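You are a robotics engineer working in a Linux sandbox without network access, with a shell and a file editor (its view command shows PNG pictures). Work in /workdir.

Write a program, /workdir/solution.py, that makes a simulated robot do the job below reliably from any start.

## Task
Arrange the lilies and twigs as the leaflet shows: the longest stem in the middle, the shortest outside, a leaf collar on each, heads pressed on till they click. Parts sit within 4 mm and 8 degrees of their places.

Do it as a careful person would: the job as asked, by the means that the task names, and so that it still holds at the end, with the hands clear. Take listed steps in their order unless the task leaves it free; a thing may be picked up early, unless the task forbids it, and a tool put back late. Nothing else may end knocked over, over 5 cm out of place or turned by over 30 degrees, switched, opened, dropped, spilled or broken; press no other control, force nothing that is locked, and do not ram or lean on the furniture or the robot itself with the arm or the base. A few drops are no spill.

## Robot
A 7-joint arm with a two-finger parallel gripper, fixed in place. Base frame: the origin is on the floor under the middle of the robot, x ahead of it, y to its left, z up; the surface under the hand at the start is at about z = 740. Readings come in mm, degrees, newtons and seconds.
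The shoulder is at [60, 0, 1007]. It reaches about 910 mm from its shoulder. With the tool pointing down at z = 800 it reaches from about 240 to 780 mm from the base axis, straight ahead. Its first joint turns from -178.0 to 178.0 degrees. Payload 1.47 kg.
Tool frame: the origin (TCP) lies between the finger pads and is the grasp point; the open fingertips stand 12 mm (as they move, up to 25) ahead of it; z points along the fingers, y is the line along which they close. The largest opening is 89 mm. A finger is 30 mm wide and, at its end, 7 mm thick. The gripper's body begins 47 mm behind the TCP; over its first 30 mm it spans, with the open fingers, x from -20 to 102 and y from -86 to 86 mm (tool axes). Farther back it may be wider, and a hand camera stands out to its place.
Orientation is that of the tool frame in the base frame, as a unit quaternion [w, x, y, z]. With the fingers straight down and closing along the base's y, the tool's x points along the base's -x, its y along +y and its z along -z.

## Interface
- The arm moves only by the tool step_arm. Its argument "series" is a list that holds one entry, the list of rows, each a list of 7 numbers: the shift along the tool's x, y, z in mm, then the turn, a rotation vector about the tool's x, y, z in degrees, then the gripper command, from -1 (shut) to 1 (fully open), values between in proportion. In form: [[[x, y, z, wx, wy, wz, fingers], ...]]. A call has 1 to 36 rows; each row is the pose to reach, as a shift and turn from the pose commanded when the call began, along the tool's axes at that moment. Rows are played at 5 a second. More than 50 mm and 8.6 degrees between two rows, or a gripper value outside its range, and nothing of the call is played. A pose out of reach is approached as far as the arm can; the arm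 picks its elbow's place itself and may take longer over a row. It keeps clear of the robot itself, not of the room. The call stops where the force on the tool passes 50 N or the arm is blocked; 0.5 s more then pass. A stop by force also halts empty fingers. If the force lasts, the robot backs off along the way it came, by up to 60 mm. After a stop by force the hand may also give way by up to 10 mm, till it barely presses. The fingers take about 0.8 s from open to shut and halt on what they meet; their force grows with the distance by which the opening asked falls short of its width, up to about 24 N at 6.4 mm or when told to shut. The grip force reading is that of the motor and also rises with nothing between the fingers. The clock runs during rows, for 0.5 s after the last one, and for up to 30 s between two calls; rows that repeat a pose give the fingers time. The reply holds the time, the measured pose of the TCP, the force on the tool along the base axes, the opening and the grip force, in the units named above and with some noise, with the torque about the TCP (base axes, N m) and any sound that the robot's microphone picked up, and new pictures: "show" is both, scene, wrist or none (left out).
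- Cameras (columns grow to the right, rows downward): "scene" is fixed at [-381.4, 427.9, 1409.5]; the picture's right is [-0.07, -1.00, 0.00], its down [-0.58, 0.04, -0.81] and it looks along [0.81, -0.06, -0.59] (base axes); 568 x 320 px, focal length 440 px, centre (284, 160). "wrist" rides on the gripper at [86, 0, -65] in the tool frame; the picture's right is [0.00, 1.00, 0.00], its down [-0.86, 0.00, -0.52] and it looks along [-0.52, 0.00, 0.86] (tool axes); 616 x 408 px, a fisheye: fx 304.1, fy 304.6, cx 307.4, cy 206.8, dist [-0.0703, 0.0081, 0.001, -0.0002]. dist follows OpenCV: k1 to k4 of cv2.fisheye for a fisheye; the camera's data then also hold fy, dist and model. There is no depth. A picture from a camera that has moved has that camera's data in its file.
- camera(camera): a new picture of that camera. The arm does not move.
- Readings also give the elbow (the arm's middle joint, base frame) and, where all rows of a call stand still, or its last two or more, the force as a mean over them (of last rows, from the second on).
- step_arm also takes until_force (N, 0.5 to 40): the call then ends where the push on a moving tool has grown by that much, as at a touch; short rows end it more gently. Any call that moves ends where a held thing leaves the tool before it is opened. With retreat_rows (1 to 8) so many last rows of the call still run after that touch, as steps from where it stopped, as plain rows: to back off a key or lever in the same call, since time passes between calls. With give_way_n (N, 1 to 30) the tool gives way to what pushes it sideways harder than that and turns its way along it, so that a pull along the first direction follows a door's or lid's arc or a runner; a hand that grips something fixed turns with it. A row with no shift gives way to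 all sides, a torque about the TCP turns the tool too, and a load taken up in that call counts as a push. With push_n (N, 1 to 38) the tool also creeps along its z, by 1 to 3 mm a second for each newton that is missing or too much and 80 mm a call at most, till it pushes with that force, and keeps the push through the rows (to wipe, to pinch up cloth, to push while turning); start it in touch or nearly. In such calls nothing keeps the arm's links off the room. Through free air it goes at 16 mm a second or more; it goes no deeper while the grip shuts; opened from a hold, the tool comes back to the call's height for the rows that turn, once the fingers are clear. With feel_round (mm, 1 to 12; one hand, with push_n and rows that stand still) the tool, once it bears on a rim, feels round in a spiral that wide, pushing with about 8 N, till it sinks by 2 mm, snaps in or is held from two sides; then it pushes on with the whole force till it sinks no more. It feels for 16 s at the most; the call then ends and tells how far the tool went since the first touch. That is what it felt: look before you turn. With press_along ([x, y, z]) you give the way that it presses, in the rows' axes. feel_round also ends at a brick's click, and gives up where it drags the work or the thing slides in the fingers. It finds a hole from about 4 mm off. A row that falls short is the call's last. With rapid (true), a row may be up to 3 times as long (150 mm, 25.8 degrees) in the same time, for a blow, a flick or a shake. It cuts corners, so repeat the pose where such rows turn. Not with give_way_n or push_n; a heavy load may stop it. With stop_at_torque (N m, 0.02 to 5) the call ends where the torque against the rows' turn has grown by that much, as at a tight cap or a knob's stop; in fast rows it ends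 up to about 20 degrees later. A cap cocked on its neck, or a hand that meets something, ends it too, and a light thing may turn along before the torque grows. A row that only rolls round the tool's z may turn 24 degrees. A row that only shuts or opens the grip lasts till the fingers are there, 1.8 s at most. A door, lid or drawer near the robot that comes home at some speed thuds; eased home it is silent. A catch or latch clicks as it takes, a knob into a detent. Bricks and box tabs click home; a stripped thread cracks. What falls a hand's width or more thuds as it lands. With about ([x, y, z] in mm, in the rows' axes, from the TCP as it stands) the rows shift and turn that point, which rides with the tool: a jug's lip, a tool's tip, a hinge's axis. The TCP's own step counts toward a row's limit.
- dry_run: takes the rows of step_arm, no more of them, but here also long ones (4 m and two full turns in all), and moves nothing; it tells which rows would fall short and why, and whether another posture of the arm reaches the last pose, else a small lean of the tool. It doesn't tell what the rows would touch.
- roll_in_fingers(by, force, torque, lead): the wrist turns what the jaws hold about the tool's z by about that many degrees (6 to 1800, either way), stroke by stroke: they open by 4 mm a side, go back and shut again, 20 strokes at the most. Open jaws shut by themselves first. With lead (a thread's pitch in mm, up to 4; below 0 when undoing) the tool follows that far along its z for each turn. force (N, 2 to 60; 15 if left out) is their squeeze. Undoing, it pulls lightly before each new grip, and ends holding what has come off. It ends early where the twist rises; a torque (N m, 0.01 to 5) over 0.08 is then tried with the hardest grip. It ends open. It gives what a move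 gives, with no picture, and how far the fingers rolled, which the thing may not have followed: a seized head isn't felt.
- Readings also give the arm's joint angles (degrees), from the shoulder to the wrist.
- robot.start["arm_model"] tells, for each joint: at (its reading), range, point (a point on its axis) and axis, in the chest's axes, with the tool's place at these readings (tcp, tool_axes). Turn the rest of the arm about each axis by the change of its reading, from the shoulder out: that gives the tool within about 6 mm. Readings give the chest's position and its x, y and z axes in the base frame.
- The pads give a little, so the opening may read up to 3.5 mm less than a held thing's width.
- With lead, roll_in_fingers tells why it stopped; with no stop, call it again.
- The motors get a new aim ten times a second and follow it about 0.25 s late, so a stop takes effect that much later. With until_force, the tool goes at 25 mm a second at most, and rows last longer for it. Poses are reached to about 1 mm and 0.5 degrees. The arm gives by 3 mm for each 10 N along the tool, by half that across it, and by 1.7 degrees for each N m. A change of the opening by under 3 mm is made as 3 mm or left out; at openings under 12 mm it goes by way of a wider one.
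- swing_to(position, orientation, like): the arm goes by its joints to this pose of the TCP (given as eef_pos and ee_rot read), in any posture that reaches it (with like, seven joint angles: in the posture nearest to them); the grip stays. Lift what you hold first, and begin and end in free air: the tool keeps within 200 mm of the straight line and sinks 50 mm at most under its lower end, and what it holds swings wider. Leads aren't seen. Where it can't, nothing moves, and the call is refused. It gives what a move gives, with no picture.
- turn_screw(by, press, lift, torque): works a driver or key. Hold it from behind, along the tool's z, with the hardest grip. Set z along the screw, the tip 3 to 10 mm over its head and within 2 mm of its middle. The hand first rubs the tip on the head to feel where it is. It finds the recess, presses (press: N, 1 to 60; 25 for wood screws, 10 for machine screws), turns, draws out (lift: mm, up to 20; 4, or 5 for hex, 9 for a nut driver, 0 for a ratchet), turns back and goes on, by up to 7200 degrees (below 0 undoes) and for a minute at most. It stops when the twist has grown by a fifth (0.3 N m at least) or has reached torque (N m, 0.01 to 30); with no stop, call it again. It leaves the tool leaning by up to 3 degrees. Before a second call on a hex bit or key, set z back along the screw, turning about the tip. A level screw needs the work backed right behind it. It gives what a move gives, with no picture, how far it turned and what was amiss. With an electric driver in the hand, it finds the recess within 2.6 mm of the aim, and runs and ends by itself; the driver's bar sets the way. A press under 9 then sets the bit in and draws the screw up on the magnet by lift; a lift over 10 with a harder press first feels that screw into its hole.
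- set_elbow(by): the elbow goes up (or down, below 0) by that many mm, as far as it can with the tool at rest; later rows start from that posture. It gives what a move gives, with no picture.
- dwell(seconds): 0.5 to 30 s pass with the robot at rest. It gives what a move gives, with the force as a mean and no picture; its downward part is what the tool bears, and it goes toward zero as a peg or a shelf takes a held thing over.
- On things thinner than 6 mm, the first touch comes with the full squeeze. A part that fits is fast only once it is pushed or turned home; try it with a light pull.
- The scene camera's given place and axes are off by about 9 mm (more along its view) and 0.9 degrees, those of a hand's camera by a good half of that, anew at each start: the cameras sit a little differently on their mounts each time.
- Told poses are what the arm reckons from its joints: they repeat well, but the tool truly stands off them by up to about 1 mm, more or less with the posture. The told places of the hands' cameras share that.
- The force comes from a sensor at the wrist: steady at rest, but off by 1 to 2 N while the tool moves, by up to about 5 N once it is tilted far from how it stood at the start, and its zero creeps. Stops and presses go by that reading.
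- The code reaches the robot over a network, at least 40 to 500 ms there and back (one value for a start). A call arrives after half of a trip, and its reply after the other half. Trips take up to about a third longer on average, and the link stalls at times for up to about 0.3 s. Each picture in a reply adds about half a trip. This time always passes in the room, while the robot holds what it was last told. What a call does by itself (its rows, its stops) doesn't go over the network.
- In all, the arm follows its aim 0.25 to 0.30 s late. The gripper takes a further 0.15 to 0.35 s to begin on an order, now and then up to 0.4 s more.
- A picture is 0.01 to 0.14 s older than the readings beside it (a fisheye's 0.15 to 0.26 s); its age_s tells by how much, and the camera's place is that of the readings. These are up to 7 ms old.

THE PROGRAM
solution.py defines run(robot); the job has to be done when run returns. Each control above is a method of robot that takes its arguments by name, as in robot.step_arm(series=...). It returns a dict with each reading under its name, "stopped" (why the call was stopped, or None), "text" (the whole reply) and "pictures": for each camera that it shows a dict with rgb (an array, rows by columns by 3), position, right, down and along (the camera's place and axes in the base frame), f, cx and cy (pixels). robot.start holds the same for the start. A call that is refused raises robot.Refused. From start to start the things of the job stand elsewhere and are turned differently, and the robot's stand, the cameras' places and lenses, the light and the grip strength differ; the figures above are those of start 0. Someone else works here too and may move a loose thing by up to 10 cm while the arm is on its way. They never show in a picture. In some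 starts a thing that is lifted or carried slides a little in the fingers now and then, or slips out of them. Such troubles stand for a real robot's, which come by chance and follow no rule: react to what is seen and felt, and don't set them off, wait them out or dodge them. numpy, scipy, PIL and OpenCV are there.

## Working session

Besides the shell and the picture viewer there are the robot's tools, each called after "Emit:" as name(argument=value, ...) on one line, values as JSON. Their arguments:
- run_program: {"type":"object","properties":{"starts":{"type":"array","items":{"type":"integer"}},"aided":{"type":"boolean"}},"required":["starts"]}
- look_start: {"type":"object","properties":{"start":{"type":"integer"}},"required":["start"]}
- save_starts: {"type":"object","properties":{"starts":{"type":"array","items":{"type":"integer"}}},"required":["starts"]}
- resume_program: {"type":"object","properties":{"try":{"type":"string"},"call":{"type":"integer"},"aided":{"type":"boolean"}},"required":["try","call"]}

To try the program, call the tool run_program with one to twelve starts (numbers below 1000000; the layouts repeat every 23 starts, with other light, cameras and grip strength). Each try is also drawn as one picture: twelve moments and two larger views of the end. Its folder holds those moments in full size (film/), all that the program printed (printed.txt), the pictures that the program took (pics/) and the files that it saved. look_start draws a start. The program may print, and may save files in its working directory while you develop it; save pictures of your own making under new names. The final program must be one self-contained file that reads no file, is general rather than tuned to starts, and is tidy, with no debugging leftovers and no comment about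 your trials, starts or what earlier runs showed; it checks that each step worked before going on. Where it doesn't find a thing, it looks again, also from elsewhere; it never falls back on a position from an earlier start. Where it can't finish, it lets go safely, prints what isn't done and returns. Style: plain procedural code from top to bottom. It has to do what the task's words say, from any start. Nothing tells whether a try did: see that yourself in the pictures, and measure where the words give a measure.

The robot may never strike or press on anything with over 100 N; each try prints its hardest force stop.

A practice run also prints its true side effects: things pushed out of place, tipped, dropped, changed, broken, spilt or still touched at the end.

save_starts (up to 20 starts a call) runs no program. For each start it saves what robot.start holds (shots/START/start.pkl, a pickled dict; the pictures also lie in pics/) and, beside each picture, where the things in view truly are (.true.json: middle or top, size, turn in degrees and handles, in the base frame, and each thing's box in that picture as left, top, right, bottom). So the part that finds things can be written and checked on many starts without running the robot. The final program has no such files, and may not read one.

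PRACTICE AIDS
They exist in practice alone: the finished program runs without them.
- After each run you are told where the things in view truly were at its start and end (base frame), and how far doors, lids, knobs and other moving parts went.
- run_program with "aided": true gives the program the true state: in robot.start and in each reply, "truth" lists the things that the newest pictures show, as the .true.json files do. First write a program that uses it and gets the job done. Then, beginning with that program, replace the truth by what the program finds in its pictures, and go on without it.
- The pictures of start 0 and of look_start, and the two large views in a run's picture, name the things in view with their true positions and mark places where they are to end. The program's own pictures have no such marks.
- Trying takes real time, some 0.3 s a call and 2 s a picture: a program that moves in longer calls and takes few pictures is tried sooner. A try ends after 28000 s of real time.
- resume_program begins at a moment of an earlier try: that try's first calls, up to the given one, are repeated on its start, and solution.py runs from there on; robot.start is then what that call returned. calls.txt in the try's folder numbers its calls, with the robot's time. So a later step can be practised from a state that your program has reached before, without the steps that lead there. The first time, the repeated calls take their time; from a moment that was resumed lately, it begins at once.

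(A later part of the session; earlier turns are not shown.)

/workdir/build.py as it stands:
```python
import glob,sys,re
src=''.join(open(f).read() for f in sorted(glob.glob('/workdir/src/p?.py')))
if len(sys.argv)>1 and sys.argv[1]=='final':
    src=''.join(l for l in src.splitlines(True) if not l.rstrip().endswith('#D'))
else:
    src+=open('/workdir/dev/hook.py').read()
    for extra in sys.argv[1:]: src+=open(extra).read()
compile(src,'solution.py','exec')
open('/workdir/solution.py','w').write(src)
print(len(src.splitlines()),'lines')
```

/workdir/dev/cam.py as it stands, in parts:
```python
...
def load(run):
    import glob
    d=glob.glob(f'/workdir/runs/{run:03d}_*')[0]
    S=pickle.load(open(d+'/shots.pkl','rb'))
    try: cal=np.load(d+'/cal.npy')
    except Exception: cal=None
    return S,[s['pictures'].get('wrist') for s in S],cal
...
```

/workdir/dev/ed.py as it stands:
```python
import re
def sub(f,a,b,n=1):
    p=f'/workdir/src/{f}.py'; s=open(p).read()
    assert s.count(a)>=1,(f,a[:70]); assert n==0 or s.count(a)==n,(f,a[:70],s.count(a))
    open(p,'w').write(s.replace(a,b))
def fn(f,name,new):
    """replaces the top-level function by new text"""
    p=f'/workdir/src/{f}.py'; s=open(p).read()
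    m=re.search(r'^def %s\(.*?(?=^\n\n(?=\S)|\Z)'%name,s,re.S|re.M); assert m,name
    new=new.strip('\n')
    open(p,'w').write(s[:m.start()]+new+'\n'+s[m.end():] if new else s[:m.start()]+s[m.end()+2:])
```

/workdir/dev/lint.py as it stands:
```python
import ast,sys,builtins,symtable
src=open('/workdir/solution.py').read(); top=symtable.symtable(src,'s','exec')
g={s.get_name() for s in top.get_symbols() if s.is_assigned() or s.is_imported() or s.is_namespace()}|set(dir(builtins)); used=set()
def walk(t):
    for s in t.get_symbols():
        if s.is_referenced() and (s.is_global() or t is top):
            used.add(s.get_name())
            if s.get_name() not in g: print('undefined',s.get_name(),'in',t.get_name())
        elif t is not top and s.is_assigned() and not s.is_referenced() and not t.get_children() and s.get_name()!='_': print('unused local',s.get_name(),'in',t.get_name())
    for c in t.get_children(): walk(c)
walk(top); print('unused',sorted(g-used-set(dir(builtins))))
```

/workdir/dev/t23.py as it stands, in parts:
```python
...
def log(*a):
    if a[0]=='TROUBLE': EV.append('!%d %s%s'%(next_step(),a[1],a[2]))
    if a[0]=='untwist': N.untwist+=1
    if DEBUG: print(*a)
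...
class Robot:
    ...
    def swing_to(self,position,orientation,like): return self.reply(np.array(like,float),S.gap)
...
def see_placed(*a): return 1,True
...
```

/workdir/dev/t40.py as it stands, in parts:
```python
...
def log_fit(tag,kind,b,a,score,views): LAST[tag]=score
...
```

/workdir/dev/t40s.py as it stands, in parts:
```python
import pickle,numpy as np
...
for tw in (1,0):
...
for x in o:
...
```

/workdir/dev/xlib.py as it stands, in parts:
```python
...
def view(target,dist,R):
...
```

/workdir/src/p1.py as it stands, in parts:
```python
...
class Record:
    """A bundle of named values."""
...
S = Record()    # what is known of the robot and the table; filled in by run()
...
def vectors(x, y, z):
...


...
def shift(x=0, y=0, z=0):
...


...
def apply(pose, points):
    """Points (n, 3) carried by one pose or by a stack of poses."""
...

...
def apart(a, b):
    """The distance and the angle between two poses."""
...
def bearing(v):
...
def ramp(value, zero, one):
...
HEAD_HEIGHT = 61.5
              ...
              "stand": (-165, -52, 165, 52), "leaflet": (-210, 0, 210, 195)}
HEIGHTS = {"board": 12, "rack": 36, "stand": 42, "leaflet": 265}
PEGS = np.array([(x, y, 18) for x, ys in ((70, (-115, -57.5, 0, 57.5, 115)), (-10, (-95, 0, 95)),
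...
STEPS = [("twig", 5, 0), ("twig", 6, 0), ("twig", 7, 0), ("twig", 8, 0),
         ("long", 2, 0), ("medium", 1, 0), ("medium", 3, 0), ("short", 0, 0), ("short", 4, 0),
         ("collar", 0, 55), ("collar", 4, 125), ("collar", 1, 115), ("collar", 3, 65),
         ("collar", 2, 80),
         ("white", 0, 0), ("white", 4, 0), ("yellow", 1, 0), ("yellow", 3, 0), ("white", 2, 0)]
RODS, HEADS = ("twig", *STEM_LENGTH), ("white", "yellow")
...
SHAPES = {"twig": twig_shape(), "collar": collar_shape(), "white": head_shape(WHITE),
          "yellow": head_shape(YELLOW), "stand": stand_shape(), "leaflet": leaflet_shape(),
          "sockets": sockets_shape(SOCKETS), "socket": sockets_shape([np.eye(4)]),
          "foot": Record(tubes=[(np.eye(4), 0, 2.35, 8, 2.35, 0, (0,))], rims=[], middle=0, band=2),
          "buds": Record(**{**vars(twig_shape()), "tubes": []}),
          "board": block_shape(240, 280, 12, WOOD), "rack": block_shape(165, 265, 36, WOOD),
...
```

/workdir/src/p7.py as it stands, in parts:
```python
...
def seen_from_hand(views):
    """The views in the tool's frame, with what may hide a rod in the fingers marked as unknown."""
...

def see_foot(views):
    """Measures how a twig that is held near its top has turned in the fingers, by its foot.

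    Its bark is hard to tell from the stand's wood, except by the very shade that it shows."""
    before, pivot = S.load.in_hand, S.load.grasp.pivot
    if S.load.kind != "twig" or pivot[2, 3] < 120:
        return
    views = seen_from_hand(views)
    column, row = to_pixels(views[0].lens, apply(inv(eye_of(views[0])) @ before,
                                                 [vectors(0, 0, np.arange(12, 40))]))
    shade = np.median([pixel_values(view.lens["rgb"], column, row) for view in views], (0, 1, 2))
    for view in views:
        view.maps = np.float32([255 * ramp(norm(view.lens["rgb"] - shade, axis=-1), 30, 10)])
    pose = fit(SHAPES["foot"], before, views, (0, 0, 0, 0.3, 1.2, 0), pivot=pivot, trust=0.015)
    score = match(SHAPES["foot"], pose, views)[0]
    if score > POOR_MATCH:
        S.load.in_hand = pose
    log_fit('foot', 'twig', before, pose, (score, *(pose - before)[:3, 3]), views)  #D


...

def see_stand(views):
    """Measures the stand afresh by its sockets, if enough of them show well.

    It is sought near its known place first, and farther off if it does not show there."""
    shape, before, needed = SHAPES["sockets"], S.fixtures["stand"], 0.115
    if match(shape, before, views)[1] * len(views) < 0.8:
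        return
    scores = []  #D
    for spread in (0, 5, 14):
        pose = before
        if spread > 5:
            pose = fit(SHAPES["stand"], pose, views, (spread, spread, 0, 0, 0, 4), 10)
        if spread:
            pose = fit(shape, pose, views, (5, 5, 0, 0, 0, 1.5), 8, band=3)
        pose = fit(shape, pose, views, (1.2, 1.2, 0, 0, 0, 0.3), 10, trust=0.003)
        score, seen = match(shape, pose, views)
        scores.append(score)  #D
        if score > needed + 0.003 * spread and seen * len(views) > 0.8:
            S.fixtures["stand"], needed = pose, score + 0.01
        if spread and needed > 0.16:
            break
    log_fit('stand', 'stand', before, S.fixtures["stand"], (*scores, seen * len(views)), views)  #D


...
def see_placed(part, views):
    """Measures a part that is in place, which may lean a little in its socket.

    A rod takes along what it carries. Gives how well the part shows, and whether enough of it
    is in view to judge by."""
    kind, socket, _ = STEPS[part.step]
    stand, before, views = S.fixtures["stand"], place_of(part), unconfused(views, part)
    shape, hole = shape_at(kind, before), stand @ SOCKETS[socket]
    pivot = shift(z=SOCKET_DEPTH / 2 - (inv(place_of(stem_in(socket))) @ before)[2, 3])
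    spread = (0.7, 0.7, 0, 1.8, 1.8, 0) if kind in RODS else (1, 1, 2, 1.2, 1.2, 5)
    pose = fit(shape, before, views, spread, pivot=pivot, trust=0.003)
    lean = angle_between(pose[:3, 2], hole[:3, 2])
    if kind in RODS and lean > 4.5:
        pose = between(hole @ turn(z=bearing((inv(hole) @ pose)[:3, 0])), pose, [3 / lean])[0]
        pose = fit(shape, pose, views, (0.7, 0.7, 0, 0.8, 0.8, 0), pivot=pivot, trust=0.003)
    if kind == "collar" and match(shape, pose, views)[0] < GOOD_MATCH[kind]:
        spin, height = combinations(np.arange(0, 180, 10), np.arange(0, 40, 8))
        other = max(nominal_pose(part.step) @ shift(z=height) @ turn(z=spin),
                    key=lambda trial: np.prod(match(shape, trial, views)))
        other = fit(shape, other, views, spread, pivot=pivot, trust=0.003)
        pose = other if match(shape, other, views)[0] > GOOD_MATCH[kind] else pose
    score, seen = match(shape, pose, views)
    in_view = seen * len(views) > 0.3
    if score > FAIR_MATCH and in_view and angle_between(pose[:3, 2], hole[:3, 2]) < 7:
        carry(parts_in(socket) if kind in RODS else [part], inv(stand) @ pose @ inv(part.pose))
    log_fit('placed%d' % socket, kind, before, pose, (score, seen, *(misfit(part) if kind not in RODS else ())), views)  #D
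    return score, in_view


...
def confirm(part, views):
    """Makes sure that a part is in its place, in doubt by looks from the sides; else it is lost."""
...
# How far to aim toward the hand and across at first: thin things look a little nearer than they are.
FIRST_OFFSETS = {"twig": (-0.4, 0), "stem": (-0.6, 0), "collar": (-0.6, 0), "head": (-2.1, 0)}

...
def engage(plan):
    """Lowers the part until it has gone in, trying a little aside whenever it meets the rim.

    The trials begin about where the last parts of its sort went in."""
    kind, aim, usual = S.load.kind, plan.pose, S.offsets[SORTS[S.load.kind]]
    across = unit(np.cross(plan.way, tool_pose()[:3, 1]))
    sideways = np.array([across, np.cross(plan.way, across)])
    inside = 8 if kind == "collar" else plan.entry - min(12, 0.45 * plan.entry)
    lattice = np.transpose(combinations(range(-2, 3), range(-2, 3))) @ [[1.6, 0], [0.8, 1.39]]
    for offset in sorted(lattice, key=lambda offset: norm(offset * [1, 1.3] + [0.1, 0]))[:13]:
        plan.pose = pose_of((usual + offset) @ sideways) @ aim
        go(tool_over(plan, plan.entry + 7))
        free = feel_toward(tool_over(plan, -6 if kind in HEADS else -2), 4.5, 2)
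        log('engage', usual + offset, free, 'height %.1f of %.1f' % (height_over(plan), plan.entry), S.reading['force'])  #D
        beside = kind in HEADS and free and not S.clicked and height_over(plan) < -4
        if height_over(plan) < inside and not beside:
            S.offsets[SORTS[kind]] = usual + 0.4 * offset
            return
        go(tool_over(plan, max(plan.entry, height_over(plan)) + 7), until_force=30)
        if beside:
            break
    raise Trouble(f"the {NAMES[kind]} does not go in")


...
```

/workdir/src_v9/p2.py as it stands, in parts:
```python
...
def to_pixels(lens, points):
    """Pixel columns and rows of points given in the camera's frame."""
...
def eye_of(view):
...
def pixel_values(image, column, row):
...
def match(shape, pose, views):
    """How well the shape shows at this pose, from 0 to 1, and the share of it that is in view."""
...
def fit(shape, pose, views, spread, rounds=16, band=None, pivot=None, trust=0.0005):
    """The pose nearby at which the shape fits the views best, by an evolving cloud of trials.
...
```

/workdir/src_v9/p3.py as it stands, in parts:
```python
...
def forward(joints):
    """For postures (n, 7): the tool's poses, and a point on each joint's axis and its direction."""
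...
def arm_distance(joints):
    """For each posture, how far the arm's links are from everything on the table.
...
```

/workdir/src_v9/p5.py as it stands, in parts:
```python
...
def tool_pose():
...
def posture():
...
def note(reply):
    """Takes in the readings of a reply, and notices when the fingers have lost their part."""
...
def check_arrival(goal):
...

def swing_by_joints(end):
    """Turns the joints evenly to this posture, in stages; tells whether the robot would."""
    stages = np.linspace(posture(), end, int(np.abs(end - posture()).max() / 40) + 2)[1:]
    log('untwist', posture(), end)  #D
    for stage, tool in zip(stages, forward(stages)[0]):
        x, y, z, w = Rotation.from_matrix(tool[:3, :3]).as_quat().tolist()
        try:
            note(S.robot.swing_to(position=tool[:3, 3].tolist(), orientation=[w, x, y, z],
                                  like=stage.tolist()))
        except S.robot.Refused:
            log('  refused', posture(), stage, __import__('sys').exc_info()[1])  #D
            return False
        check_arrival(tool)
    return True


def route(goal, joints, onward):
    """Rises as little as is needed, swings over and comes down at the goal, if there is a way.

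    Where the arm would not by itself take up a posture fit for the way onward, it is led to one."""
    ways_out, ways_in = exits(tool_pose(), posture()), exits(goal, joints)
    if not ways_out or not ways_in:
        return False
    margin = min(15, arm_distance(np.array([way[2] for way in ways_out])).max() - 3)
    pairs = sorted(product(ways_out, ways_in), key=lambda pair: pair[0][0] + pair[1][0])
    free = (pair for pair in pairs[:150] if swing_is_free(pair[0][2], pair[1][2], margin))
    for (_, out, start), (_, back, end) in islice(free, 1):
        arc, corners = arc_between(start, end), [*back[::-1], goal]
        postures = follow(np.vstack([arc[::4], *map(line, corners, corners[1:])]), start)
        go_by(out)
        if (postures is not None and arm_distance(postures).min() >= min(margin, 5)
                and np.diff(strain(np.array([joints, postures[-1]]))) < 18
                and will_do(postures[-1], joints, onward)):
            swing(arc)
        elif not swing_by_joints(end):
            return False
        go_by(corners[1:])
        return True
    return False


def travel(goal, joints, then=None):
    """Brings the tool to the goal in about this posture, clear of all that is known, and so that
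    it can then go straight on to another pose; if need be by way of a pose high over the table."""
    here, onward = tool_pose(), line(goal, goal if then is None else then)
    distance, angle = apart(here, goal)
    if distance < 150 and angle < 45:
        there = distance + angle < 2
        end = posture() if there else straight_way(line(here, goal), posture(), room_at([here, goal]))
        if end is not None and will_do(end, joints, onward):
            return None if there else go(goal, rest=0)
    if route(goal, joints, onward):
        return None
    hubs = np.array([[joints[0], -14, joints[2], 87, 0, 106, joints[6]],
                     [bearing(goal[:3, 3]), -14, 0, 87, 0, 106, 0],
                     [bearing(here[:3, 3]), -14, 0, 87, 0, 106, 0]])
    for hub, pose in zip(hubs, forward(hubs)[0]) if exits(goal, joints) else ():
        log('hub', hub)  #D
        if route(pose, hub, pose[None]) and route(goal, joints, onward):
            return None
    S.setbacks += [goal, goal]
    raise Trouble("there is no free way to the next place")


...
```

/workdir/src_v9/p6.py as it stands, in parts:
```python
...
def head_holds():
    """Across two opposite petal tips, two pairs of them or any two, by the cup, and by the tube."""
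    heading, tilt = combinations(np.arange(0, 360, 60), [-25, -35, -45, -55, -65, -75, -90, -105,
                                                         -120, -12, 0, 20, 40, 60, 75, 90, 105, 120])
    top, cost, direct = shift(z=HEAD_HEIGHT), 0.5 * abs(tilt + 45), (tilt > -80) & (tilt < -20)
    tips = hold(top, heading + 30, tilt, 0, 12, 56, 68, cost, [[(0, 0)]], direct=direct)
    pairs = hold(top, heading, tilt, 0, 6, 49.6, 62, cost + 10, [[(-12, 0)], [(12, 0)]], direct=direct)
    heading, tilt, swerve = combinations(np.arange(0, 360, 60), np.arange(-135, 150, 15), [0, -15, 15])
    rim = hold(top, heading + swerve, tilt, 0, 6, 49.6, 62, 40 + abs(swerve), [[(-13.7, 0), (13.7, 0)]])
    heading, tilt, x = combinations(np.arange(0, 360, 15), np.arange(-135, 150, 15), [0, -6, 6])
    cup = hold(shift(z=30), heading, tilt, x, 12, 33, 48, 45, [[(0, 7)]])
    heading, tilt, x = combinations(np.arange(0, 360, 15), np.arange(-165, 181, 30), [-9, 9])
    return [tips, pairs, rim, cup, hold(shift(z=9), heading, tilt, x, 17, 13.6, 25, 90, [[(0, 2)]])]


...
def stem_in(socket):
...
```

View /workdir/v/sf.png

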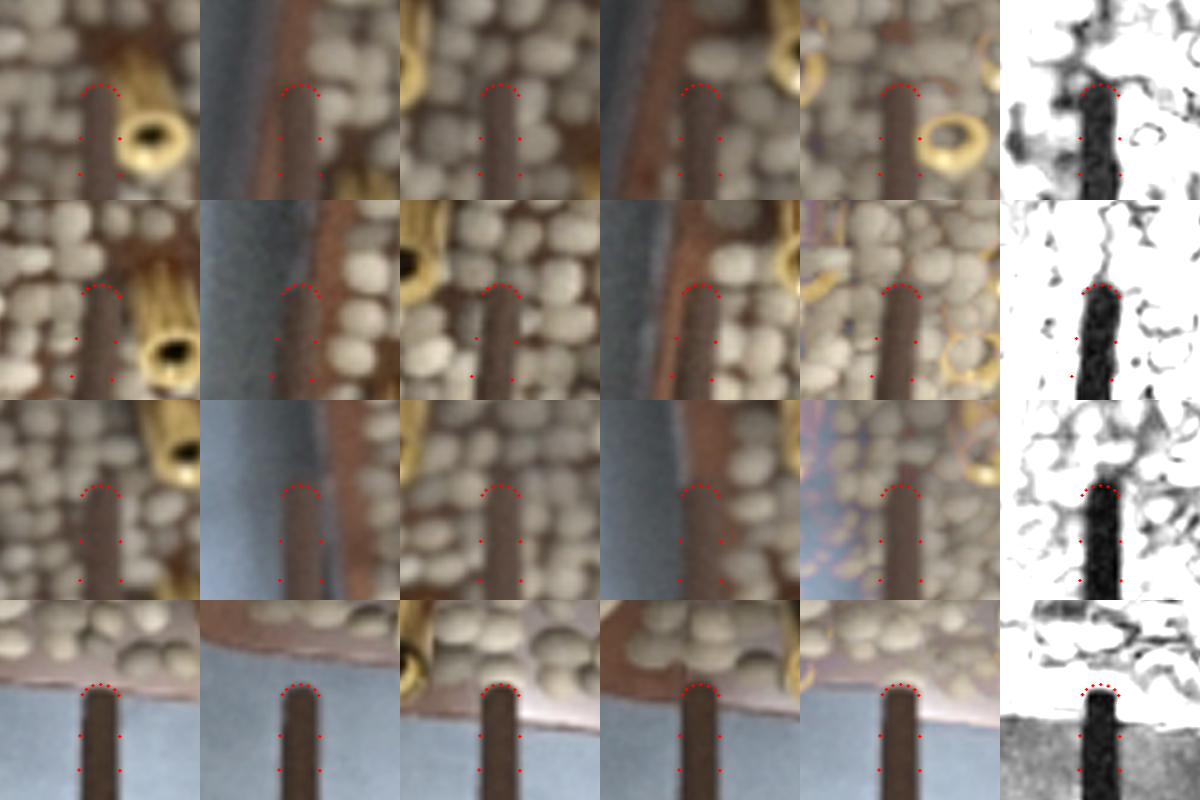

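```bash
cd /workdir && cp src/p7.py /tmp/p7_keep.py && python - <<'E'
exec(open('/workdir/dev/ed.py').read())
sub('p7','''    for view in views:
        view.maps = np.float32([255 * ramp(norm(view.lens["rgb"] - shade, axis=-1), 30, 10)])
''','''    off = np.fmax.reduce([norm(view.lens["rgb"] - shade, axis=-1) * view.known for view in views])
    views = [Record(lens=views[0].lens, told=S.camera, known=np.float32(0 * off + 1),
                    maps=np.float32([255 * ramp(np.nan_to_num(off), 36, 14)]))]
''')
E
python build.py; (time (OMP_NUM_THREADS=1 python dev/t40.py 0 & OMP_NUM_THREADS=1 python dev/t40.py 1; wait)) 2>&1 | tail -5; python dev/t40s.py | grep -v -e stem -e " 49.0" -e short -e medium
```

```text
2706 lines

real	0m49.520s
user	1m25.087s
sys	0m1.841s
twig -99 -18 9 load [-0.3  0.  -0.5] [0.7 0.2 1. ] foot [-0.1 -0.1 -0.5] [0.9 0.3 1. ] score 0.93 min 0.81
twig -18 -6 1 load [-0.6  0.2 -0.3] [0. 0. 0.] foot [-1.   0.3 -0.3] [0. 0. 0.] score 0.91 min 0.91
twig -6 6 30 load [ 0. -0. -0.] [0.5 0.2 0.2] foot [-0.5 -0.2 -0. ] [0.8 0.3 0.2] score 0.92 min 0.73
twig 6 30 9 load [ 0.1 -0.  -0.1] [0.1 0.1 0.1] foot [-0.6 -0.3 -0.1] [0.5 0.3 0.1] score 0.95 min 0.91
twig 30 200 2 load [0.1 0.6 0.3] [0.2 0.7 0. ] foot [0.1 0.6 0.3] [0.2 0.7 0. ] score 0.00 min 0.00
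/031_start73 122 twig 182.0 10 [29.9  1.3 -0.9] [29.6  1.3 -0.9] 0.94 1 -0.4  0.  -1.9 True
/031_start73 434 twig 150.0 80 [-1.3  0.2  2.9] [-0.3  0.2  2.9] 0.92 1 -0.4  0.  -1.9 True
034_start136 88 twig 165.0 -25 [0.2 0.1 0. ] [ 0.7 -0.3  0. ] 0.89 12 -3.6  0.  28.0 False
034_start136 167 twig 165.0 -25 [-0.4 -0.   0. ] [5.4 0.6 0.1] 0.87 6 -0.9  1.4 27.9 True
034_start136 708 twig 182.0 -34 [ 5.5  0.8 -0.3] [ 4.2  0.4 -0.3] 0.95 13  2.8 -1.1 29.9 True
/031_start83 75 twig 165.0 -24 [-1.6 -0.2  0. ] [ 1.9 -0.4  0. ] 0.81 1 -0.4  0.  -1.2 False
/031_start83 128 twig 165.0 -34 [1.1 0.  0.2] [1.3 0.2 0.2] 0.82 2 -2.  0. 26.8 False
034_start118 137 twig 165.0 -24 [-1.6  0.2 -3.1] [-1.7  0.2 -3.1] 0.96 1 -0.4  0.  2.8 False
034_start131 140 twig 165.0 -25 [ 0.2 -0.   0.1] [-0.2 -0.1  0.1] 0.96 4 -1.2  1.4 27.2 False
```

```bash
cd /workdir && grep -n "HEIGHTS\[" src/*.py; cat src/p3.py; cat dev/t39.py dev/t39s.py
```

```text
src/p3.py:44:    top = HEIGHTS[name] - 2
src/p3.py:74:        distance = np.minimum(distance, np.maximum(beside, z - HEIGHTS[name]))
src/p4.py:55:        height[over_fixture(name, points, margin)] = S.table + HEIGHTS[name]
src/p4.py:206:        pose = shift(x, y, S.table + HEIGHTS["rack"] - RACK_DEPTH) @ turn(z=bearing(pose[:3, 0]))
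src/p4.py:279:        top = S.table + HEIGHTS["rack"] - RACK_DEPTH + STEM_LENGTH[kind]
src/p5.py:428:        near = shows(views, point_of(before, z=HEIGHTS[name]))


# ---------------------------------------------------------------- the hand and what is in its way

FULL_GAP = 88.8
CAMERA_BOXES = 3


def fingertip(gap):
    """How far the fingertips stand ahead of the TCP at this opening."""
    return np.interp(gap, [0, 20, 40, 56, 70, 80, 88.8], [24.4, 24.1, 22.5, 20.3, 17.3, 14.3, 11])


def hand_boxes(gap):
    """The low and high corners of boxes that fill the hand; the camera's boxes come last."""
    tip, side = fingertip(gap), gap / 2
    finger = [(-15, side, tip - 15, 15, side + 6.5, tip),
              (-15, side, tip - 37, 15, side + 11.5, tip - 15),
              (-15, side + 2, tip - 52, 15, side + 20, tip - 36),
              (-16, 8, -47, 16, min(side + 34, 70), tip - 48),
              (-16, 8, -80, 16, min(side + 48, 86), -40)]
    boxes = finger + [(x0, -y1, z0, x1, -y0, z1) for x0, y0, z0, x1, y1, z1 in finger]
    boxes += [(-21, -50, -75, 21, 50, -47), (-26, -51, -172, 26, 49, -70),
              (-38, -30, -150, 38, 30, -95), (-55, -17, -118, -20, 17, -80),
              (76, -13, -88, 103, 13, -58), (55, -10, -112, 98, 10, -80),
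              (26, -8, -128, 68, 8, -98)]
    boxes = np.array(boxes, np.float32)
    return boxes[:, :3], boxes[:, 3:]


def box_points(low, high):
    """The corners of a box and the middles of its edges and faces."""
    return vectors(*combinations(*np.linspace(low, high, 3).T))


def moved_balls(pose, balls, grow=0.0):
    return np.column_stack([apply(pose, balls[:, :3]), balls[:, 3] + grow])


@cache
def fixture_balls(name):
    """Spheres along a fixture's upper edges and in its pegs or sockets."""
    x0, y0, x1, y1 = FOOTPRINTS[name]
    top = HEIGHTS[name] - 2
    corners = vectors([x0, x1, x1, x0, x0], [y0, y0, y1, y1, y0], top)
    if name == "leaflet":
        corners = vectors([x0, x0, x1, x1], [0, 0.6 * top, 0.6 * top, 0], [0, top, top, 0])
    edges = np.vstack([np.linspace(a, b, int(norm(b - a) / 10))
                       for a, b in zip(corners, corners[1:])])
    balls = [np.column_stack([edges, np.full(len(edges), 2)])]
    if name == "board":
        balls.append(np.column_stack([PEGS, np.full(len(PEGS), 4.5)]))
    if name == "stand":
        balls += [moved_balls(socket, balls_along([(8, 8.5), (21, 8.5)])) for socket in SOCKETS]
    return np.vstack(balls)


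def obstacles(target=None):
    """Spheres for all that stands on the table, with a margin round all but the target."""
    balls = [moved_balls(pose, fixture_balls(name)) for name, pose in S.fixtures.items()]
    balls += [moved_balls(place_of(part), SHAPES[part.kind].balls, 1.5)
              for part in S.parts if part is not target]
    return np.vstack([np.zeros((0, 4))] + balls)


def solid_distance(points):
    """About how far the points are from the table, the fixtures' bodies and the walls."""
    distance = np.minimum(points[..., 2] - S.floor, depth_in(S.outline, points, walls_only=True))
    for name, pose in S.fixtures.items():
        x, y, z = np.moveaxis(apply(inv(pose).astype(points.dtype), points), -1, 0)
        x0, y0, x1, y1 = FOOTPRINTS[name]
        front = (0.6 * z - y) / 1.17 - 5 if name == "leaflet" else y0 - y
        beside = np.maximum(np.maximum(x0 - x, x - x1), np.maximum(front, y - y1)) - 1.5
        distance = np.minimum(distance, np.maximum(beside, z - HEIGHTS[name]))
    return distance


def ball_distance(poses, gap, balls):
    """For each pose of the tool, how far the hand is from the nearest of the spheres."""
    centres = apply(poses, [[30, 0, -62]])[:, 0]
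    balls = balls[cKDTree(centres).query(balls[:, :3])[0] < 200]
    local = apply(inv(poses).astype(np.float32), balls[:, :3].astype(np.float32))
    low, high = hand_boxes(gap)
    pose, ball = np.nonzero((np.abs(local - [30, 0, -62]) < [125, 135, 140]).all(-1))
    outside = np.abs(local[pose, ball][:, None] - (low + high) / 2) - (high - low) / 2
    distance = np.full(len(poses), 45.0)
    np.minimum.at(distance, pose, norm(np.maximum(outside, 0), axis=-1).min(1) - balls[ball, 3])
    return distance


def spheres_distance(centres, radii, balls):
    """For each set of spheres (m, n, 3), how far it is from the solids and from other spheres."""
    distance = solid_distance(centres) - radii
    if len(balls):
        reach, nearest = cKDTree(balls[:, :3]).query(centres)
        distance = np.minimum(distance, reach - balls[nearest, 3] - radii)
    return distance.min(-1)


def hand_distance(poses, gap):
    """For each pose of the tool, how far the hand is from the solids."""
    points = np.vstack([box_points(*box) for box in zip(*hand_boxes(gap))]).astype(np.float32)
    return solid_distance(apply(poses.astype(np.float32), points)).min(-1)


def load_distance(poses, load, balls):
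    """For each pose of the tool, how far the part in it is from everything else."""
    held = moved_balls(load.in_hand, SHAPES[load.kind].balls)
    return spheres_distance(apply(poses, held[:, :3]), held[:, 3], balls)


def clearance(poses, gap=None):
    """For each pose of the tool, how far the hand and what it holds are from everything else."""
    balls, gap = obstacles(), S.gap if gap is None else gap
    distance = np.minimum(ball_distance(poses, gap, balls), hand_distance(poses, gap))
    return np.minimum(distance, load_distance(poses, S.load, balls)) if S.load else distance


def line(a, b, pitch=8):
    """Poses close together on the straight way from a to b."""
    distance, angle = apart(a, b)
    return between(a, b, np.linspace(0, 1, int((distance + 3 * angle) / pitch) + 2))


# ---------------------------------------------------------------- the arm's postures

def arm_model(start):
    model = start["arm_model"]
    chest = pose_of(start["chest position"], np.transpose(start["chest axes"]))
    axes = unit(np.array(model["axis"]) @ chest[:3, :3].T)
    tool = chest @ pose_of(model["tcp"], np.transpose(model["tool_axes"]))
    tool[:3, :3] = Rotation.from_matrix(tool[:3, :3]).as_matrix()
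    return Record(at=np.array(model["at"]), limits=np.transpose(model["range"]), axes=axes,
                  points=apply(chest, model["point"]), tool=tool,
                  crosses=np.cross(np.eye(3), axes[:, None]))


def forward(joints):
    """For postures (n, 7): the tool's poses, and a point on each joint's axis and its direction."""
    angles = (joints - S.arm.at)[..., None, None]
    spins = np.eye(3) + sin(angles) * S.arm.crosses + (1 - cos(angles)) * (S.arm.crosses @ S.arm.crosses)
    spin, offset, points, axes = np.eye(3)[None], np.zeros((len(joints), 3)), [], []
    for k, point in enumerate(S.arm.points):
        points.append(spin @ point + offset)
        spin = spin @ spins[:, k]
        axes.append(spin @ S.arm.axes[k])
        offset = points[-1] - spin @ point
    return pose_of(offset, spin) @ S.arm.tool, np.stack(points, 1), np.stack(axes, 1)


def reach_left(poses):
    """How much farther from the shoulder the wrist could go, at these poses of the tool."""
    shoulder, elbow, wrist = S.arm.points[[1, 3, 5]]
    x, y, z = apply(inv(poses), [shoulder])[:, 0].T
    wx, wy, wz = apply(inv(S.arm.tool), [wrist])[0]
    span = norm(elbow - shoulder) + norm(wrist - elbow)
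    return span - 3 - np.hypot(np.hypot(x, y) - np.hypot(wx, wy), z - wz)


def solve(poses, joints, rounds, margin=7):
    """The postures near the given ones that reach the poses, and whether each does."""
    low, high = S.arm.limits + [[margin], [-margin]]
    joints = np.broadcast_to(joints, (len(poses), 7))
    for _ in range(rounds):
        tools, points, axes = forward(joints)
        error = np.hstack([poses[:, :3, 3] - tools[:, :3, 3], 200 * np.radians(
            rotation_vector(poses[:, :3, :3] @ tools[:, :3, :3].transpose(0, 2, 1)))])
        effect = np.concatenate([np.cross(axes, tools[:, None, :3, 3] - points), 200 * axes], 2)
        for _ in range(2):
            change = (effect @ np.linalg.solve(effect.transpose(0, 2, 1) @ effect + 100 * np.eye(6),
                                               error[..., None]))[..., 0]
            stuck = ((joints <= low) & (change < 0)) | ((joints >= high) & (change > 0))
            effect = effect * ~stuck[..., None]
        change = np.degrees(change)
        change *= np.minimum(1, 25 / (np.abs(change).max(1, keepdims=True) + 1e-9))
        joints = np.clip(joints + change, low, high)
    return joints, norm(error, axis=1) < 0.5


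def arm_distance(joints):
    """For each posture, how far the arm's links are from everything on the table.

    The forearm ends in a plate that holds the wrist from one side."""
    tools, points, axes = forward(joints)
    flange, back, plate = points[:, 6], tools[:, :3, 2], points[:, 5] - 45 * axes[:, 5]
    links = [(flange - 25 * back, flange - 97 * back, 3), (flange - 97 * back, points[:, 5], 3),
             (points[:, 5], points[:, 3], 9), (plate, plate - 120 * axes[:, 4], 4)]
    centres = np.concatenate([np.linspace(*link, axis=1) for link in links], 1)
    return spheres_distance(centres, np.repeat([46, 52, 55, 50], [3, 3, 9, 4]), obstacles())


def strain(joints):
    """How awkward postures are: twisted, stretched, folded back or near a joint's limit."""
    margin = np.minimum(joints - S.arm.limits[0], S.arm.limits[1] - joints)
    easy = np.clip(joints, [-97, -38, -180, 50, -110, -15, -180], [97, 180, 180, 135, 110, 180, 180])
    return (np.abs(joints) @ [0, 0, 0.2, 0, 0.1, 0, 0.03] + 2.5 * np.maximum(0, 28 - margin).sum(1)
            + np.abs(joints - easy) @ [1, 2, 0, 1.5, 1, 1.5, 0])


def best_postures(stops):
    """For each series of poses (m, k, 4, 4): a posture at its first pose from which the others are
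    reached in turn, and its cost; the cost is infinite where there is none."""
    twist, wrist = combinations([0, -45, 45], np.arange(4))
    seeds = np.zeros((len(stops), len(twist), 7)) + [0, 10, 0, 85, 0, 0, 0]
    seeds[..., 0] = bearing(stops[:, :1, :3, 3].reshape(-1, 1, 3) - S.arm.points[0]) - 0.5 * twist
    seeds[..., 2], seeds[..., 4:6] = twist, np.array([(0, 75), (80, 70), (-80, 70), (0, -10)])[wrist]
    seeds, stops = seeds.reshape(-1, 7), np.repeat(stops, len(twist), 0)
    seeds[:, 6] = bearing((inv(forward(seeds)[0]) @ stops[:, 0])[:, :3, 0])
    first, reached = solve(stops[:, 0], seeds, 25)
    cost, joints = np.where(reached, 0.0, np.inf), first.copy()
    for k in range(stops.shape[1]):
        live = np.isfinite(cost)
        if live.any():
            after, reached = solve(stops[live, k], joints[live], 8)
            room = arm_distance(after)
            fine = reached & (np.abs(after - joints[live]).max(1) < 45) & (room > 3)
            effort = strain(after) + np.maximum(0, 25 - room)
            cost[live] = np.maximum(cost[live], np.where(fine, effort, np.inf))
            joints[live] = after
    best = cost.reshape(-1, len(twist)).argmin(1) + np.arange(0, len(cost), len(twist))
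    return first[best], cost[best]
# stem fits while a head is held: error of the stem's middle along the line of sight, by variant
exec(open('/workdir/dev/st.py').read())
import collections
part_=int(sys.argv[1]); out=[]
D=[d for d in sorted(glob.glob('/workdir/runs/0[23]*_start*')) if int(d.split('/')[-1][:3])>=27 and os.path.exists(d+'/fits.pkl')]
for d in D[part_::2]:
    FS=rfits(d); seq=[]; groups=[]
    for i,F in enumerate(FS):
        if F['tag']=='part' or F['tag'].startswith('placed') and F['kind'] in HEADS:
            if seq: groups.append(seq); seq=[]
        if F['tag'].startswith('placed') and F['kind'] in STEM_LENGTH and F['in_hand'] is not None:
            L=[G for G in FS[max(0,i-3):i] if G['tag']=='load' and G['call']==F['call']]
            if L and L[0]['kind'] in HEADS: F['load']=L[0]['kind']; seq.append(F)
    for seq in groups:
        seq=seq[:2]
        if len(seq)<2 or len(seq[1]['views'])<4: continue
        F=seq[1]; kind=F['kind']; T=[t for G in seq for t in G['truth'] or [] if kind in t['name']]
        c=point_of(F['before'],z=STEM_LENGTH[kind]/2)
        T=[t for t in T if norm(c-t['centre'])<15]
        if not T: continue
        true=np.array(T[-1]['centre']); VV=[]
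        for G in seq:
            S.fixtures=G['fixtures']; S.load=Record(kind=G['load'],in_hand=G['in_hand'])
            S.parts=[Record(kind=k,pose=p,step=None) for k,p,s in G['parts']]
            me=min(S.parts,key=lambda p:norm(p.pose[:3,3]-G['after'][:3,3])+99*(p.kind!=kind))
            VV.append(unconfused(without_load(rviews(d,G)),me))
        across=unit(np.cross(UP,F['tool'][:3,1])); side=np.cross(UP,across); shape=sunk_shape(kind); res=[]
        tilt=np.degrees(np.arccos(-F['tool'][2,2]))
        def err(p): e=point_of(p,z=STEM_LENGTH[kind]/2)-true; return e@across,e@side
        res.append(err(seq[0]['before']))
        for spread,trust in (((0.7,0.7,0,1.8,1.8,0),0.003),((0.7,0.7,1,1.8,1.8,0),0.003),((0.5,0.5,1.5,1.8,1.8,0),0.006)):
            p=seq[0]['before']
            for V in VV:
                q=fit(shape,p,V,spread,pivot=shift(z=SOCKET_DEPTH/2),trust=trust); sc,seen=match(shape,q,V)
                dz=(inv(p)@q@shift(z=SOCKET_DEPTH/2))[2,3]-SOCKET_DEPTH/2
                if sc>FAIR_MATCH and seen*len(V)>0.3: p=q@shift(z=-dz)
            res.append(err(p))
        out.append((d[-12:],F['call'],kind,tilt,np.array(res),dz))
pickle.dump(out,open(f'/tmp/t39_{part_}.pkl','wb'))
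import pickle,numpy as np
np.set_printoptions(precision=2,suppress=True,linewidth=160)
o=sum([pickle.load(open(f'/tmp/t39_{k}.pkl','rb')) for k in (0,1)],[])
t=np.array([x[3] for x in o]); R=np.array([x[4] for x in o]); dz=np.array([x[5] for x in o])
for lo,hi in ((0,42),(42,55),(55,67),(67,99)):
    m=(t>=lo)&(t<hi); print(lo,hi,m.sum(),'along mean',R[m,:,0].mean(0),'sd',R[m,:,0].std(0),'side mean',R[m,:,1].mean(0),'sd',R[m,:,1].std(0),'dz %.2f'%dz[m].mean())
for x in o:
    if abs(x[4][1:]).max()>2: print(x[0],x[1],x[2],'%.0f'%x[3],x[4][:,0],x[4][:,1])
```

```bash
cd /workdir && python - <<'E'
exec(open('/workdir/dev/ed.py').read())
sub('p1','0, 2.35, 8, 2.35, 0, (0,))]','0, 2.1, 8, 2.1, 0, (0,))]')
sub('p1','"stand": 42','"stand": 36')
fn('p7','see_foot','''def see_foot(views):
    """Measures how a twig that is held near its top has turned in the fingers, by its foot.

    Its bark is hard to tell from the stand's wood, except that it keeps its shade in all views."""
    before, pivot, shape = S.load.in_hand, S.load.grasp.pivot, SHAPES["foot"]
    if S.load.kind != "twig" or pivot[2, 3] < 120:
        return
    views = seen_from_hand(views)
    shaft = apply(inv(eye_of(views[0])) @ before, [vectors(0, 0, np.arange(12, 40))])
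    shade = np.median([pixel_values(view.lens["rgb"], *to_pixels(view.lens, shaft))
                       for view in views], (0, 1, 2))
    off = np.fmax.reduce([norm(view.lens["rgb"] - shade, axis=-1) * view.known for view in views])
    still = [Record(lens=views[0].lens, told=S.camera, known=np.float32(0 * off + 1),
                    maps=np.float32([255 * ramp(np.nan_to_num(off), 36, 14)]))]
    pose = fit(shape, before, still, (0, 0, 0, 0.3, 1.2, 0), pivot=pivot, trust=0.015)
    if match(shape, pose, still)[0] > 0.6:
        S.load.in_hand = pose
    log_fit('foot', 'twig', before, pose, (match(shape, pose, still)[0], *(pose - before)[:3, 3]), views)  #D
''')
sub('p7','''    for offset in sorted(lattice, key=lambda offset: norm(offset * [1, 1.3] + [0.1, 0]))[:13]:
''','''    lattice = sorted(lattice, key=lambda offset: norm(offset * [1, 1.3] + [0.1, 0]))
    for offset in lattice[:7 if kind in RODS else 13]:
''')
sub('p7','spread = (0.7, 0.7, 0, 1.8, 1.8, 0) if kind in RODS','spread = (0.7, 0.7, 1, 1.8, 1.8, 0) if kind in RODS')
sub('p7','(0.7, 0.7, 0, 0.8, 0.8, 0), pivot','(0.7, 0.7, 1, 0.8, 0.8, 0), pivot')
sub('p7','''    in_view = seen * len(views) > 0.3
''','''    in_view = seen * len(views) > 0.3
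    if kind in RODS:
        pose = pose @ shift(z=-(inv(hole) @ pose)[2, 3])
''')
sub('p7','"collar": (-0.6, 0), "head": (-2.1, 0)}','"collar": (-0.2, 0), "head": (-0.9, 0)}')
sub('p7','''    see_stand(views)
    confirm(part, views)

''','''    see_stand(views)
    if part.kind == "collar":
        see_placed(stem_in(STEPS[part.step][1]), views)
    confirm(part, views)

''')
sub('p6','''    top, cost, direct = shift(z=HEAD_HEIGHT), 0.5 * abs(tilt + 45), (tilt > -80) & (tilt < -20)
''','''    top, direct = shift(z=HEAD_HEIGHT), (tilt > -80) & (tilt < -20)
    cost = 0.5 * abs(tilt + 45) + 20 * direct * ramp(tilt, -60, -75)
''')
fn('p5','swing_by_joints','''def swing_by_joints(end):
    """Turns the joints evenly to this posture, in stages; tells whether the robot would.

    High over the table, a stage that the robot refuses is left out."""
    stages = np.linspace(posture(), end, int(np.abs(end - posture()).max() / 40) + 2)[1:]
    tools = forward(stages)[0]
    log('untwist', posture(), end)  #D
    for stage, tool in zip(stages, tools):
        x, y, z, w = Rotation.from_matrix(tool[:3, :3]).as_quat().tolist()
        try:
            note(S.robot.swing_to(position=tool[:3, 3].tolist(), orientation=[w, x, y, z],
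                                  like=stage.tolist()))
            check_arrival(tool)
        except S.robot.Refused:
            log('  refused', posture(), stage, __import__('sys').exc_info()[1])  #D
            if min(tool_pose()[2, 3], *tools[:, 2, 3]) < S.table + 330:
                break
    return apart(tool_pose(), tools[-1])[0] < 8
''')
sub('p5','''        if (postures is not None and arm_distance(postures).min() >= min(margin, 5)
''','''        if (postures is not None and (np.abs(postures[:, [0, 2]]) < [104, 80]).all()
                and arm_distance(postures).min() >= min(margin, 5)
''')
sub('p5','''                     [bearing(here[:3, 3]), -14, 0, 87, 0, 106, 0]])
''','''                     [bearing(here[:3, 3]), -14, 0, 87, 0, 106, 0]])
    hubs[:, [0, 2]] = np.clip(hubs[:, [0, 2]], [-75, -30], [75, 30])
''')
E
grep -n "nothing" dev/t23.py; python build.py; python dev/lint.py | grep -v "unused local"; grep -n -e "hub" -e refused -e TROUBLE runs/034_start136/log.txt | cut -c1-170 | head -60
```

```text
32:def nothing(*a,**k): pass
33:see_load=see_stand=see_place=check_fixtures=review=confirm=nothing
2717 lines
unused ['DEFAULTS', 'log_grasps', 'run', 'stem_shape']
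30:TROUBLE the fingers did not close on the white head as planned 
90:TROUBLE the twig slipped out of the fingers 
120:TROUBLE a twig is not in its place 
136:TROUBLE the fingers did not close on the twig as planned 
232:TROUBLE a medium stem is not in its place 
281:hub [ -74.7  -14.    87.8   87.     0.   106.  -119. ]
290:TROUBLE no medium stem can be taken as it lies 
364:TROUBLE no medium stem can be taken as it lies 
410:TROUBLE a twig is not in its place 
425:TROUBLE the twig has been moved 
432:TROUBLE the twig is not where it was 
483:TROUBLE the twig has been moved 
497:hub [ 93.8 -14.   23.3  87.    0.  106.  125.7]
498:TROUBLE the arm did not get where it was sent 
500:TROUBLE the arm did not get where it was sent 
502:TROUBLE the arm did not get where it was sent 
504:TROUBLE the arm did not get where it was sent 
506:TROUBLE the arm did not get where it was sent 
509:  refused [ 58.9  44.7 138.   56.9 -64.5 149.3 160.4] [ 63.7  44.  118.4  59.2 -53.8 137.5 125.5] it found no way there; nothing moved
510:hub [ 92.4 -14.    1.3  87.    0.  106.  -84.5]
512:  refused [ 58.9  44.7 138.   56.9 -64.5 149.3 160.4] [ 63.7  37.  118.5  59.4 -55.3 144.2 125.4] it found no way there; nothing moved
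513:hub [ 91.1 -14.    0.   87.    0.  106.    0. ]
515:  refused [ 58.9  44.7 138.   56.9 -64.5 149.3 160.4] [ 65.3  34.  110.4  60.4 -51.6 142.2 128.3] it found no way there; nothing moved
516:hub [ 95.8 -14.    0.   87.    0.  106.    0. ]
518:  refused [ 58.9  44.7 138.   56.9 -64.5 149.3 160.4] [ 66.3  34.  110.4  60.4 -51.6 142.2 128.3] it found no way there; nothing moved
519:TROUBLE there is no free way to the next place 
521:TROUBLE the arm did not get where it was sent 
523:TROUBLE the arm did not get where it was sent 
525:TROUBLE the arm did not get where it was sent 
527:TROUBLE the arm did not get where it was sent 
529:TROUBLE the arm did not get where it was sent 
531:hub [ 66.1 -14.    3.5  87.    0.  106.  117.8]
533:  refused [ 58.9  44.7 138.   56.9 -64.5 149.3 160.4] [ 60.7  30.  104.4  64.4 -48.4 138.5 149.7] it found no way there; nothing moved
534:hub [ 63. -14.   0.  87.   0. 106.   0.]
536:  refused [ 58.9  44.7 138.   56.9 -64.5 149.3 160.4] [ 59.7  33.  110.4  62.9 -51.6 140.6 128.3] it found no way there; nothing moved
537:hub [ 95.8 -14.    0.   87.    0.  106.    0. ]
539:  refused [ 58.9  44.7 138.   56.9 -64.5 149.3 160.4] [ 66.3  34.  110.4  60.4 -51.6 142.2 128.3] it found no way there; nothing moved
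540:TROUBLE there is no free way to the next place 
553:TROUBLE the twig slipped out of the fingers 
574:hub [   6.2  -14.    14.1   87.     0.   106.  -137.3]
631:TROUBLE no medium stem can be taken as it lies 
710:TROUBLE no medium stem can be taken as it lies 
740:TROUBLE the twig slipped out of the fingers 
747:TROUBLE no twig can be taken as it lies 
```

```bash
cd /workdir && sed -i 's/^see_load=see_stand/see_foot=see_load=see_stand/' dev/t23.py; sed -n 494,512p runs/034_start136/log.txt | cut -c1-200; sed -n 536,552p runs/034_start136/log.txt | cut -c1-200; cat dev/rs.py; cat lg
```

```text
  fit part twig #876 p276 d [-0.   0.  -0.   0.3 -0.  14. ] score 0.58 ERR [-0.2 -0.7  0.8] tilt 86/86 yaw -120/-121.0
plan twig [453.3 403.2 750.6] n 1 (array([200.,   8., 100.,   0.,   1.]), '134+21', array([ 43.5,  26.8,  -0.7, 102.9, -18.2,  47.7,  85.7]))
gap 5.1 8 [ 0.8 -0.4 -2.   0.1  0.2 -0.1]
hub [ 93.8 -14.   23.3  87.    0.  106.  125.7]
TROUBLE the arm did not get where it was sent 
=== step 3 [('twig', 8, 0)] call 883 t 2588 real 2135
TROUBLE the arm did not get where it was sent 
=== step 3 [('twig', 8, 0)] call 885 t 2591 real 2138
TROUBLE the arm did not get where it was sent 
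=== step 3 [('twig', 8, 0)] call 887 t 2593 real 2140
TROUBLE the arm did not get where it was sent 
=== step 3 [('twig', 8, 0)] call 889 t 2596 real 2142
TROUBLE the arm did not get where it was sent 
=== step 3 [('twig', 8, 0)] call 891 t 2599 real 2145
untwist [ 58.9  44.7 138.   56.9 -64.5 149.3 160.4] [ 92.3  40.1   1.1  72.7  10.1  66.5 -83.6]
  refused [ 58.9  44.7 138.   56.9 -64.5 149.3 160.4] [ 63.7  44.  118.4  59.2 -53.8 137.5 125.5] it found no way there; nothing moved
hub [ 92.4 -14.    1.3  87.    0.  106.  -84.5]
untwist [ 58.9  44.7 138.   56.9 -64.5 149.3 160.4] [ 92.4  -9.    1.3  74.2  -0.1 113.7 -84.4]
  refused [ 58.9  44.7 138.   56.9 -64.5 149.3 160.4] [ 63.7  37.  118.5  59.4 -55.3 144.2 125.4] it found no way there; nothing moved
  refused [ 58.9  44.7 138.   56.9 -64.5 149.3 160.4] [ 59.7  33.  110.4  62.9 -51.6 140.6 128.3] it found no way there; nothing moved
hub [ 95.8 -14.    0.   87.    0.  106.    0. ]
untwist [ 58.9  44.7 138.   56.9 -64.5 149.3 160.4] [ 95.8  -9.   -0.   74.2  -0.  113.7   0. ]
  refused [ 58.9  44.7 138.   56.9 -64.5 149.3 160.4] [ 66.3  34.  110.4  60.4 -51.6 142.2 128.3] it found no way there; nothing moved
TROUBLE there is no free way to the next place 
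=== step 3 [('twig', 8, 0)] call 903 t 2621 real 2172
untwist [ 58.9  44.7 138.   56.9 -64.5 149.3 160.4] [  29.    69.3   88.5   90.   -51.9   88.7 -146.1]
  fit load twig #915 p278 d [-0.9  0.8 -0.8 -1.1 -0.1  0.1] score 0.43 0.43 ERR [1.9 0.5 9.5] tilt 90/85 yaw 174/176.0
=== step 3 [('twig', 8, 0)] call 920 t 2658 real 2192
plan medium [348.8 369.4 780.7] n 0 None
plan twig [ 80.1 639.5 786.3] n 4 (array([49.,  6., 80.,  0.,  0.]), '52+27', array([  56. ,   50.2,   49. ,   77.5,  -43.2,   60.3, -152.8]))
  fit part twig #933 p284 d [-5.   7.3 -0.   2.1  1.7  6.7] score 0.59 ERR [-0.4 -0.3 -1.2] tilt 88/88 yaw 171/171.0
plan twig [ 81.9 639.4 782.7] n 1 (array([49.,  6., 80.,  0.,  1.]), '64+33', array([  57. ,   52.7,   50.1,   73. ,  -43.9,   64.7, -152. ]))
  fit part twig #936 p285 d [-0.  -0.   0.1  0.   0.   0. ] score 0.58 ERR [-0.5 -0.4 -1.2] tilt 88/88 yaw 171/171.0
plan twig [ 81.8 639.3 782.7] n 1 (array([49.,  6., 80.,  0.,  1.]), '57+33', array([  57. ,   52.7,   50.1,   73.1,  -43.9,   64.7, -151.9]))
gap 6.1 6 [-1.  -0.2 -1.5 -0.3  0.   0.1]
  call 940 stopped in row 9: the held thing left the tool; the commanded pose is now the measured one []
# rs.py run start call [python code to patch the state] -> dev/_resume.py
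import sys,pickle,base64,glob
d=sorted(glob.glob(f'/workdir/runs/{int(sys.argv[1]):03d}_start{sys.argv[2]}'))[0]; call=int(sys.argv[3])
out=[]
with open(d+'/states.pkl','rb') as f:
    while True:
        try: out.append(pickle.load(f))
        except EOFError: break
st=[s for s in out if s['calls']==call][0]
open('/workdir/dev/_resume.py','w').write('''
def run(robot):
    import base64
    st=_pk.loads(base64.b64decode(%r))
    for k,v in st.items(): setattr(S,k,_rich(v))
    for k,v in DEFAULTS.items():
        if not hasattr(S,k): setattr(S,k,v)
    S.robot=robot; S.calls-=1; S.pics=-1; note(robot.start)
    %s
    try: work()
    except Trouble as t: print('Giving up',t)
    let_go_safely(); report()
'''%(base64.b64encode(pickle.dumps(st)),sys.argv[4] if len(sys.argv)>4 else ''))
#!/bin/bash
# lg run start [from-step [to-step]]
f=$(printf "runs/%03d_start%s/log.txt" $1 $2)
awk -v a=${3:-0} -v b=${4:-${3:-99}} 'BEGIN{s=-1} /^=== step/{s=$3} s>=a&&s<=b' $f | sed 's/array//g; s/np.float64//g; s/  */ /g; s/\[ /[/g' | cut -c1-${W:-165}
```

```bash
cd /workdir && grep -n -A14 -E "^(#|call |---).*\b(882|884)\b" runs/034_start136/replies.txt | cut -c1-260 | head -50; head -c 600 runs/034_start136/replies.txt
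```

```text
0 0.0 [413.0, 268.0, 1070.4] [0.0, 0.0, 0.0] 88.8 0.0 [  37.   -7.   -0.  108.    0.   79. -143.] None []
1 1.4 [412.7, 268.5, 1129.8] [0.1, 0.0, -0.2] 88.8 0.0 [  37.   -6.    0.   96.    0.   89. -143.] None []
2 4.2 [413.7, 267.6, 1129.7] [0.0, -0.2, 0.1] 88.8 0.1 [ 35.  -6.   2.  96.   0.  89. -98.] None []
3 8.9 [412.6, 268.2, 1130.6] [0.1, -0.1, -0.2] 88.8 0.1 [ 114.  -17.  -65.   96.  -15.   92. -175.] None []
4 14.8 [379.1, 131.8, 1138.1] [0.1, 0.3, -0.4] 88.8 0.0 [ 70. -36. -36. 115. -12.  90. -78.] None []
5 19.5 [319.6, 56.2, 1118.3] [0.0, -0.2, 0.0] 88.8 0.0 [ 30. -48.  -9. 132.  -
```

```bash
cd /workdir && awk '$1>=879 && $1<=888' runs/034_start136/replies.txt | cut -c1-260; grep -E "^(88[0-9])\b" runs/034_start136/calls.txt | cut -c1-250 | head -8
```

```text
879 2564.7 [531.7, 356.8, 782.3] [-0.1, -1.0, 3.6] 5.1 26.6 [ 35.  34.   6. 103. -27.  41.  91.] None []
880 2567.8 [531.2, 356.1, 835.2] [0.0, -0.9, 0.3] 5.1 26.1 [ 34.  29.   8. 102. -24.  47.  88.] None []
881 2578.8 [583.5, 390.8, 924.9] [0.5, -0.7, 0.2] 5.1 26.5 [ 35.  35.   8.  77. -21.  65.  81.] None []
882 2582.4 [235.5, 505.5, 1156.4] [0.3, -0.6, 0.3] 5.1 26.5 [ 58.  13.  21.  71. -13.  94. 101.] None []
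883 2587.5 [-35.3, 345.5, 1297.4] [0.5, -0.7, 0.2] 5.1 26.4 [ 59.  45. 138.  58. -64. 149. 161.] None []
884 2588.6 [-35.3, 345.5, 1299.6] [0.5, -0.6, 0.5] 5.1 26.6 [ 59.  45. 138.  57. -65. 149. 160.] None []
885 2590.7 [-35.3, 345.5, 1299.6] [0.6, -0.6, 0.3] 5.1 26.3 [ 59.  45. 138.  57. -64. 149. 160.] None []
886 2591.7 [-35.3, 345.5, 1299.6] [0.5, -0.5, 0.3] 5.1 26.9 [ 59.  45. 138.  57. -64. 149. 160.] None []
887 2593.4 [-35.3, 345.5, 1299.6] [0.5, -0.5, 0.3] 5.1 26.3 [ 59.  45. 138.  57. -64. 149. 160.] None []
888 2594.3 [-35.3, 345.5, 1299.6] [0.6, -0.5, 0.2] 5.1 27.0 [ 59.  45. 138.  57. -64. 149. 160.] None []
880 2567.8 s step_arm
881 2578.8 s step_arm
882 2582.4 s step_arm
883 2587.5 s step_arm
884 2588.6 s step_arm
885 2590.7 s step_arm
886 2591.7 s step_arm
887 2593.4 s step_arm
```

```bash
cd /workdir && python build.py && cp -r src src_v10 && (OMP_NUM_THREADS=1 timeout 560 python dev/t23.py 21 2>&1 | tail -4 & OMP_NUM_THREADS=1 timeout 560 python dev/t23.py 10 2>&1 | tail -4; wait) | cut -c1-200
```

```text
2717 lines
10 OK  calls 505 U 0 arm 11 t183
21 OK [0 aside white] [0 aside white] [13 aside collar] calls 590 U 4 arm 9 t208
```

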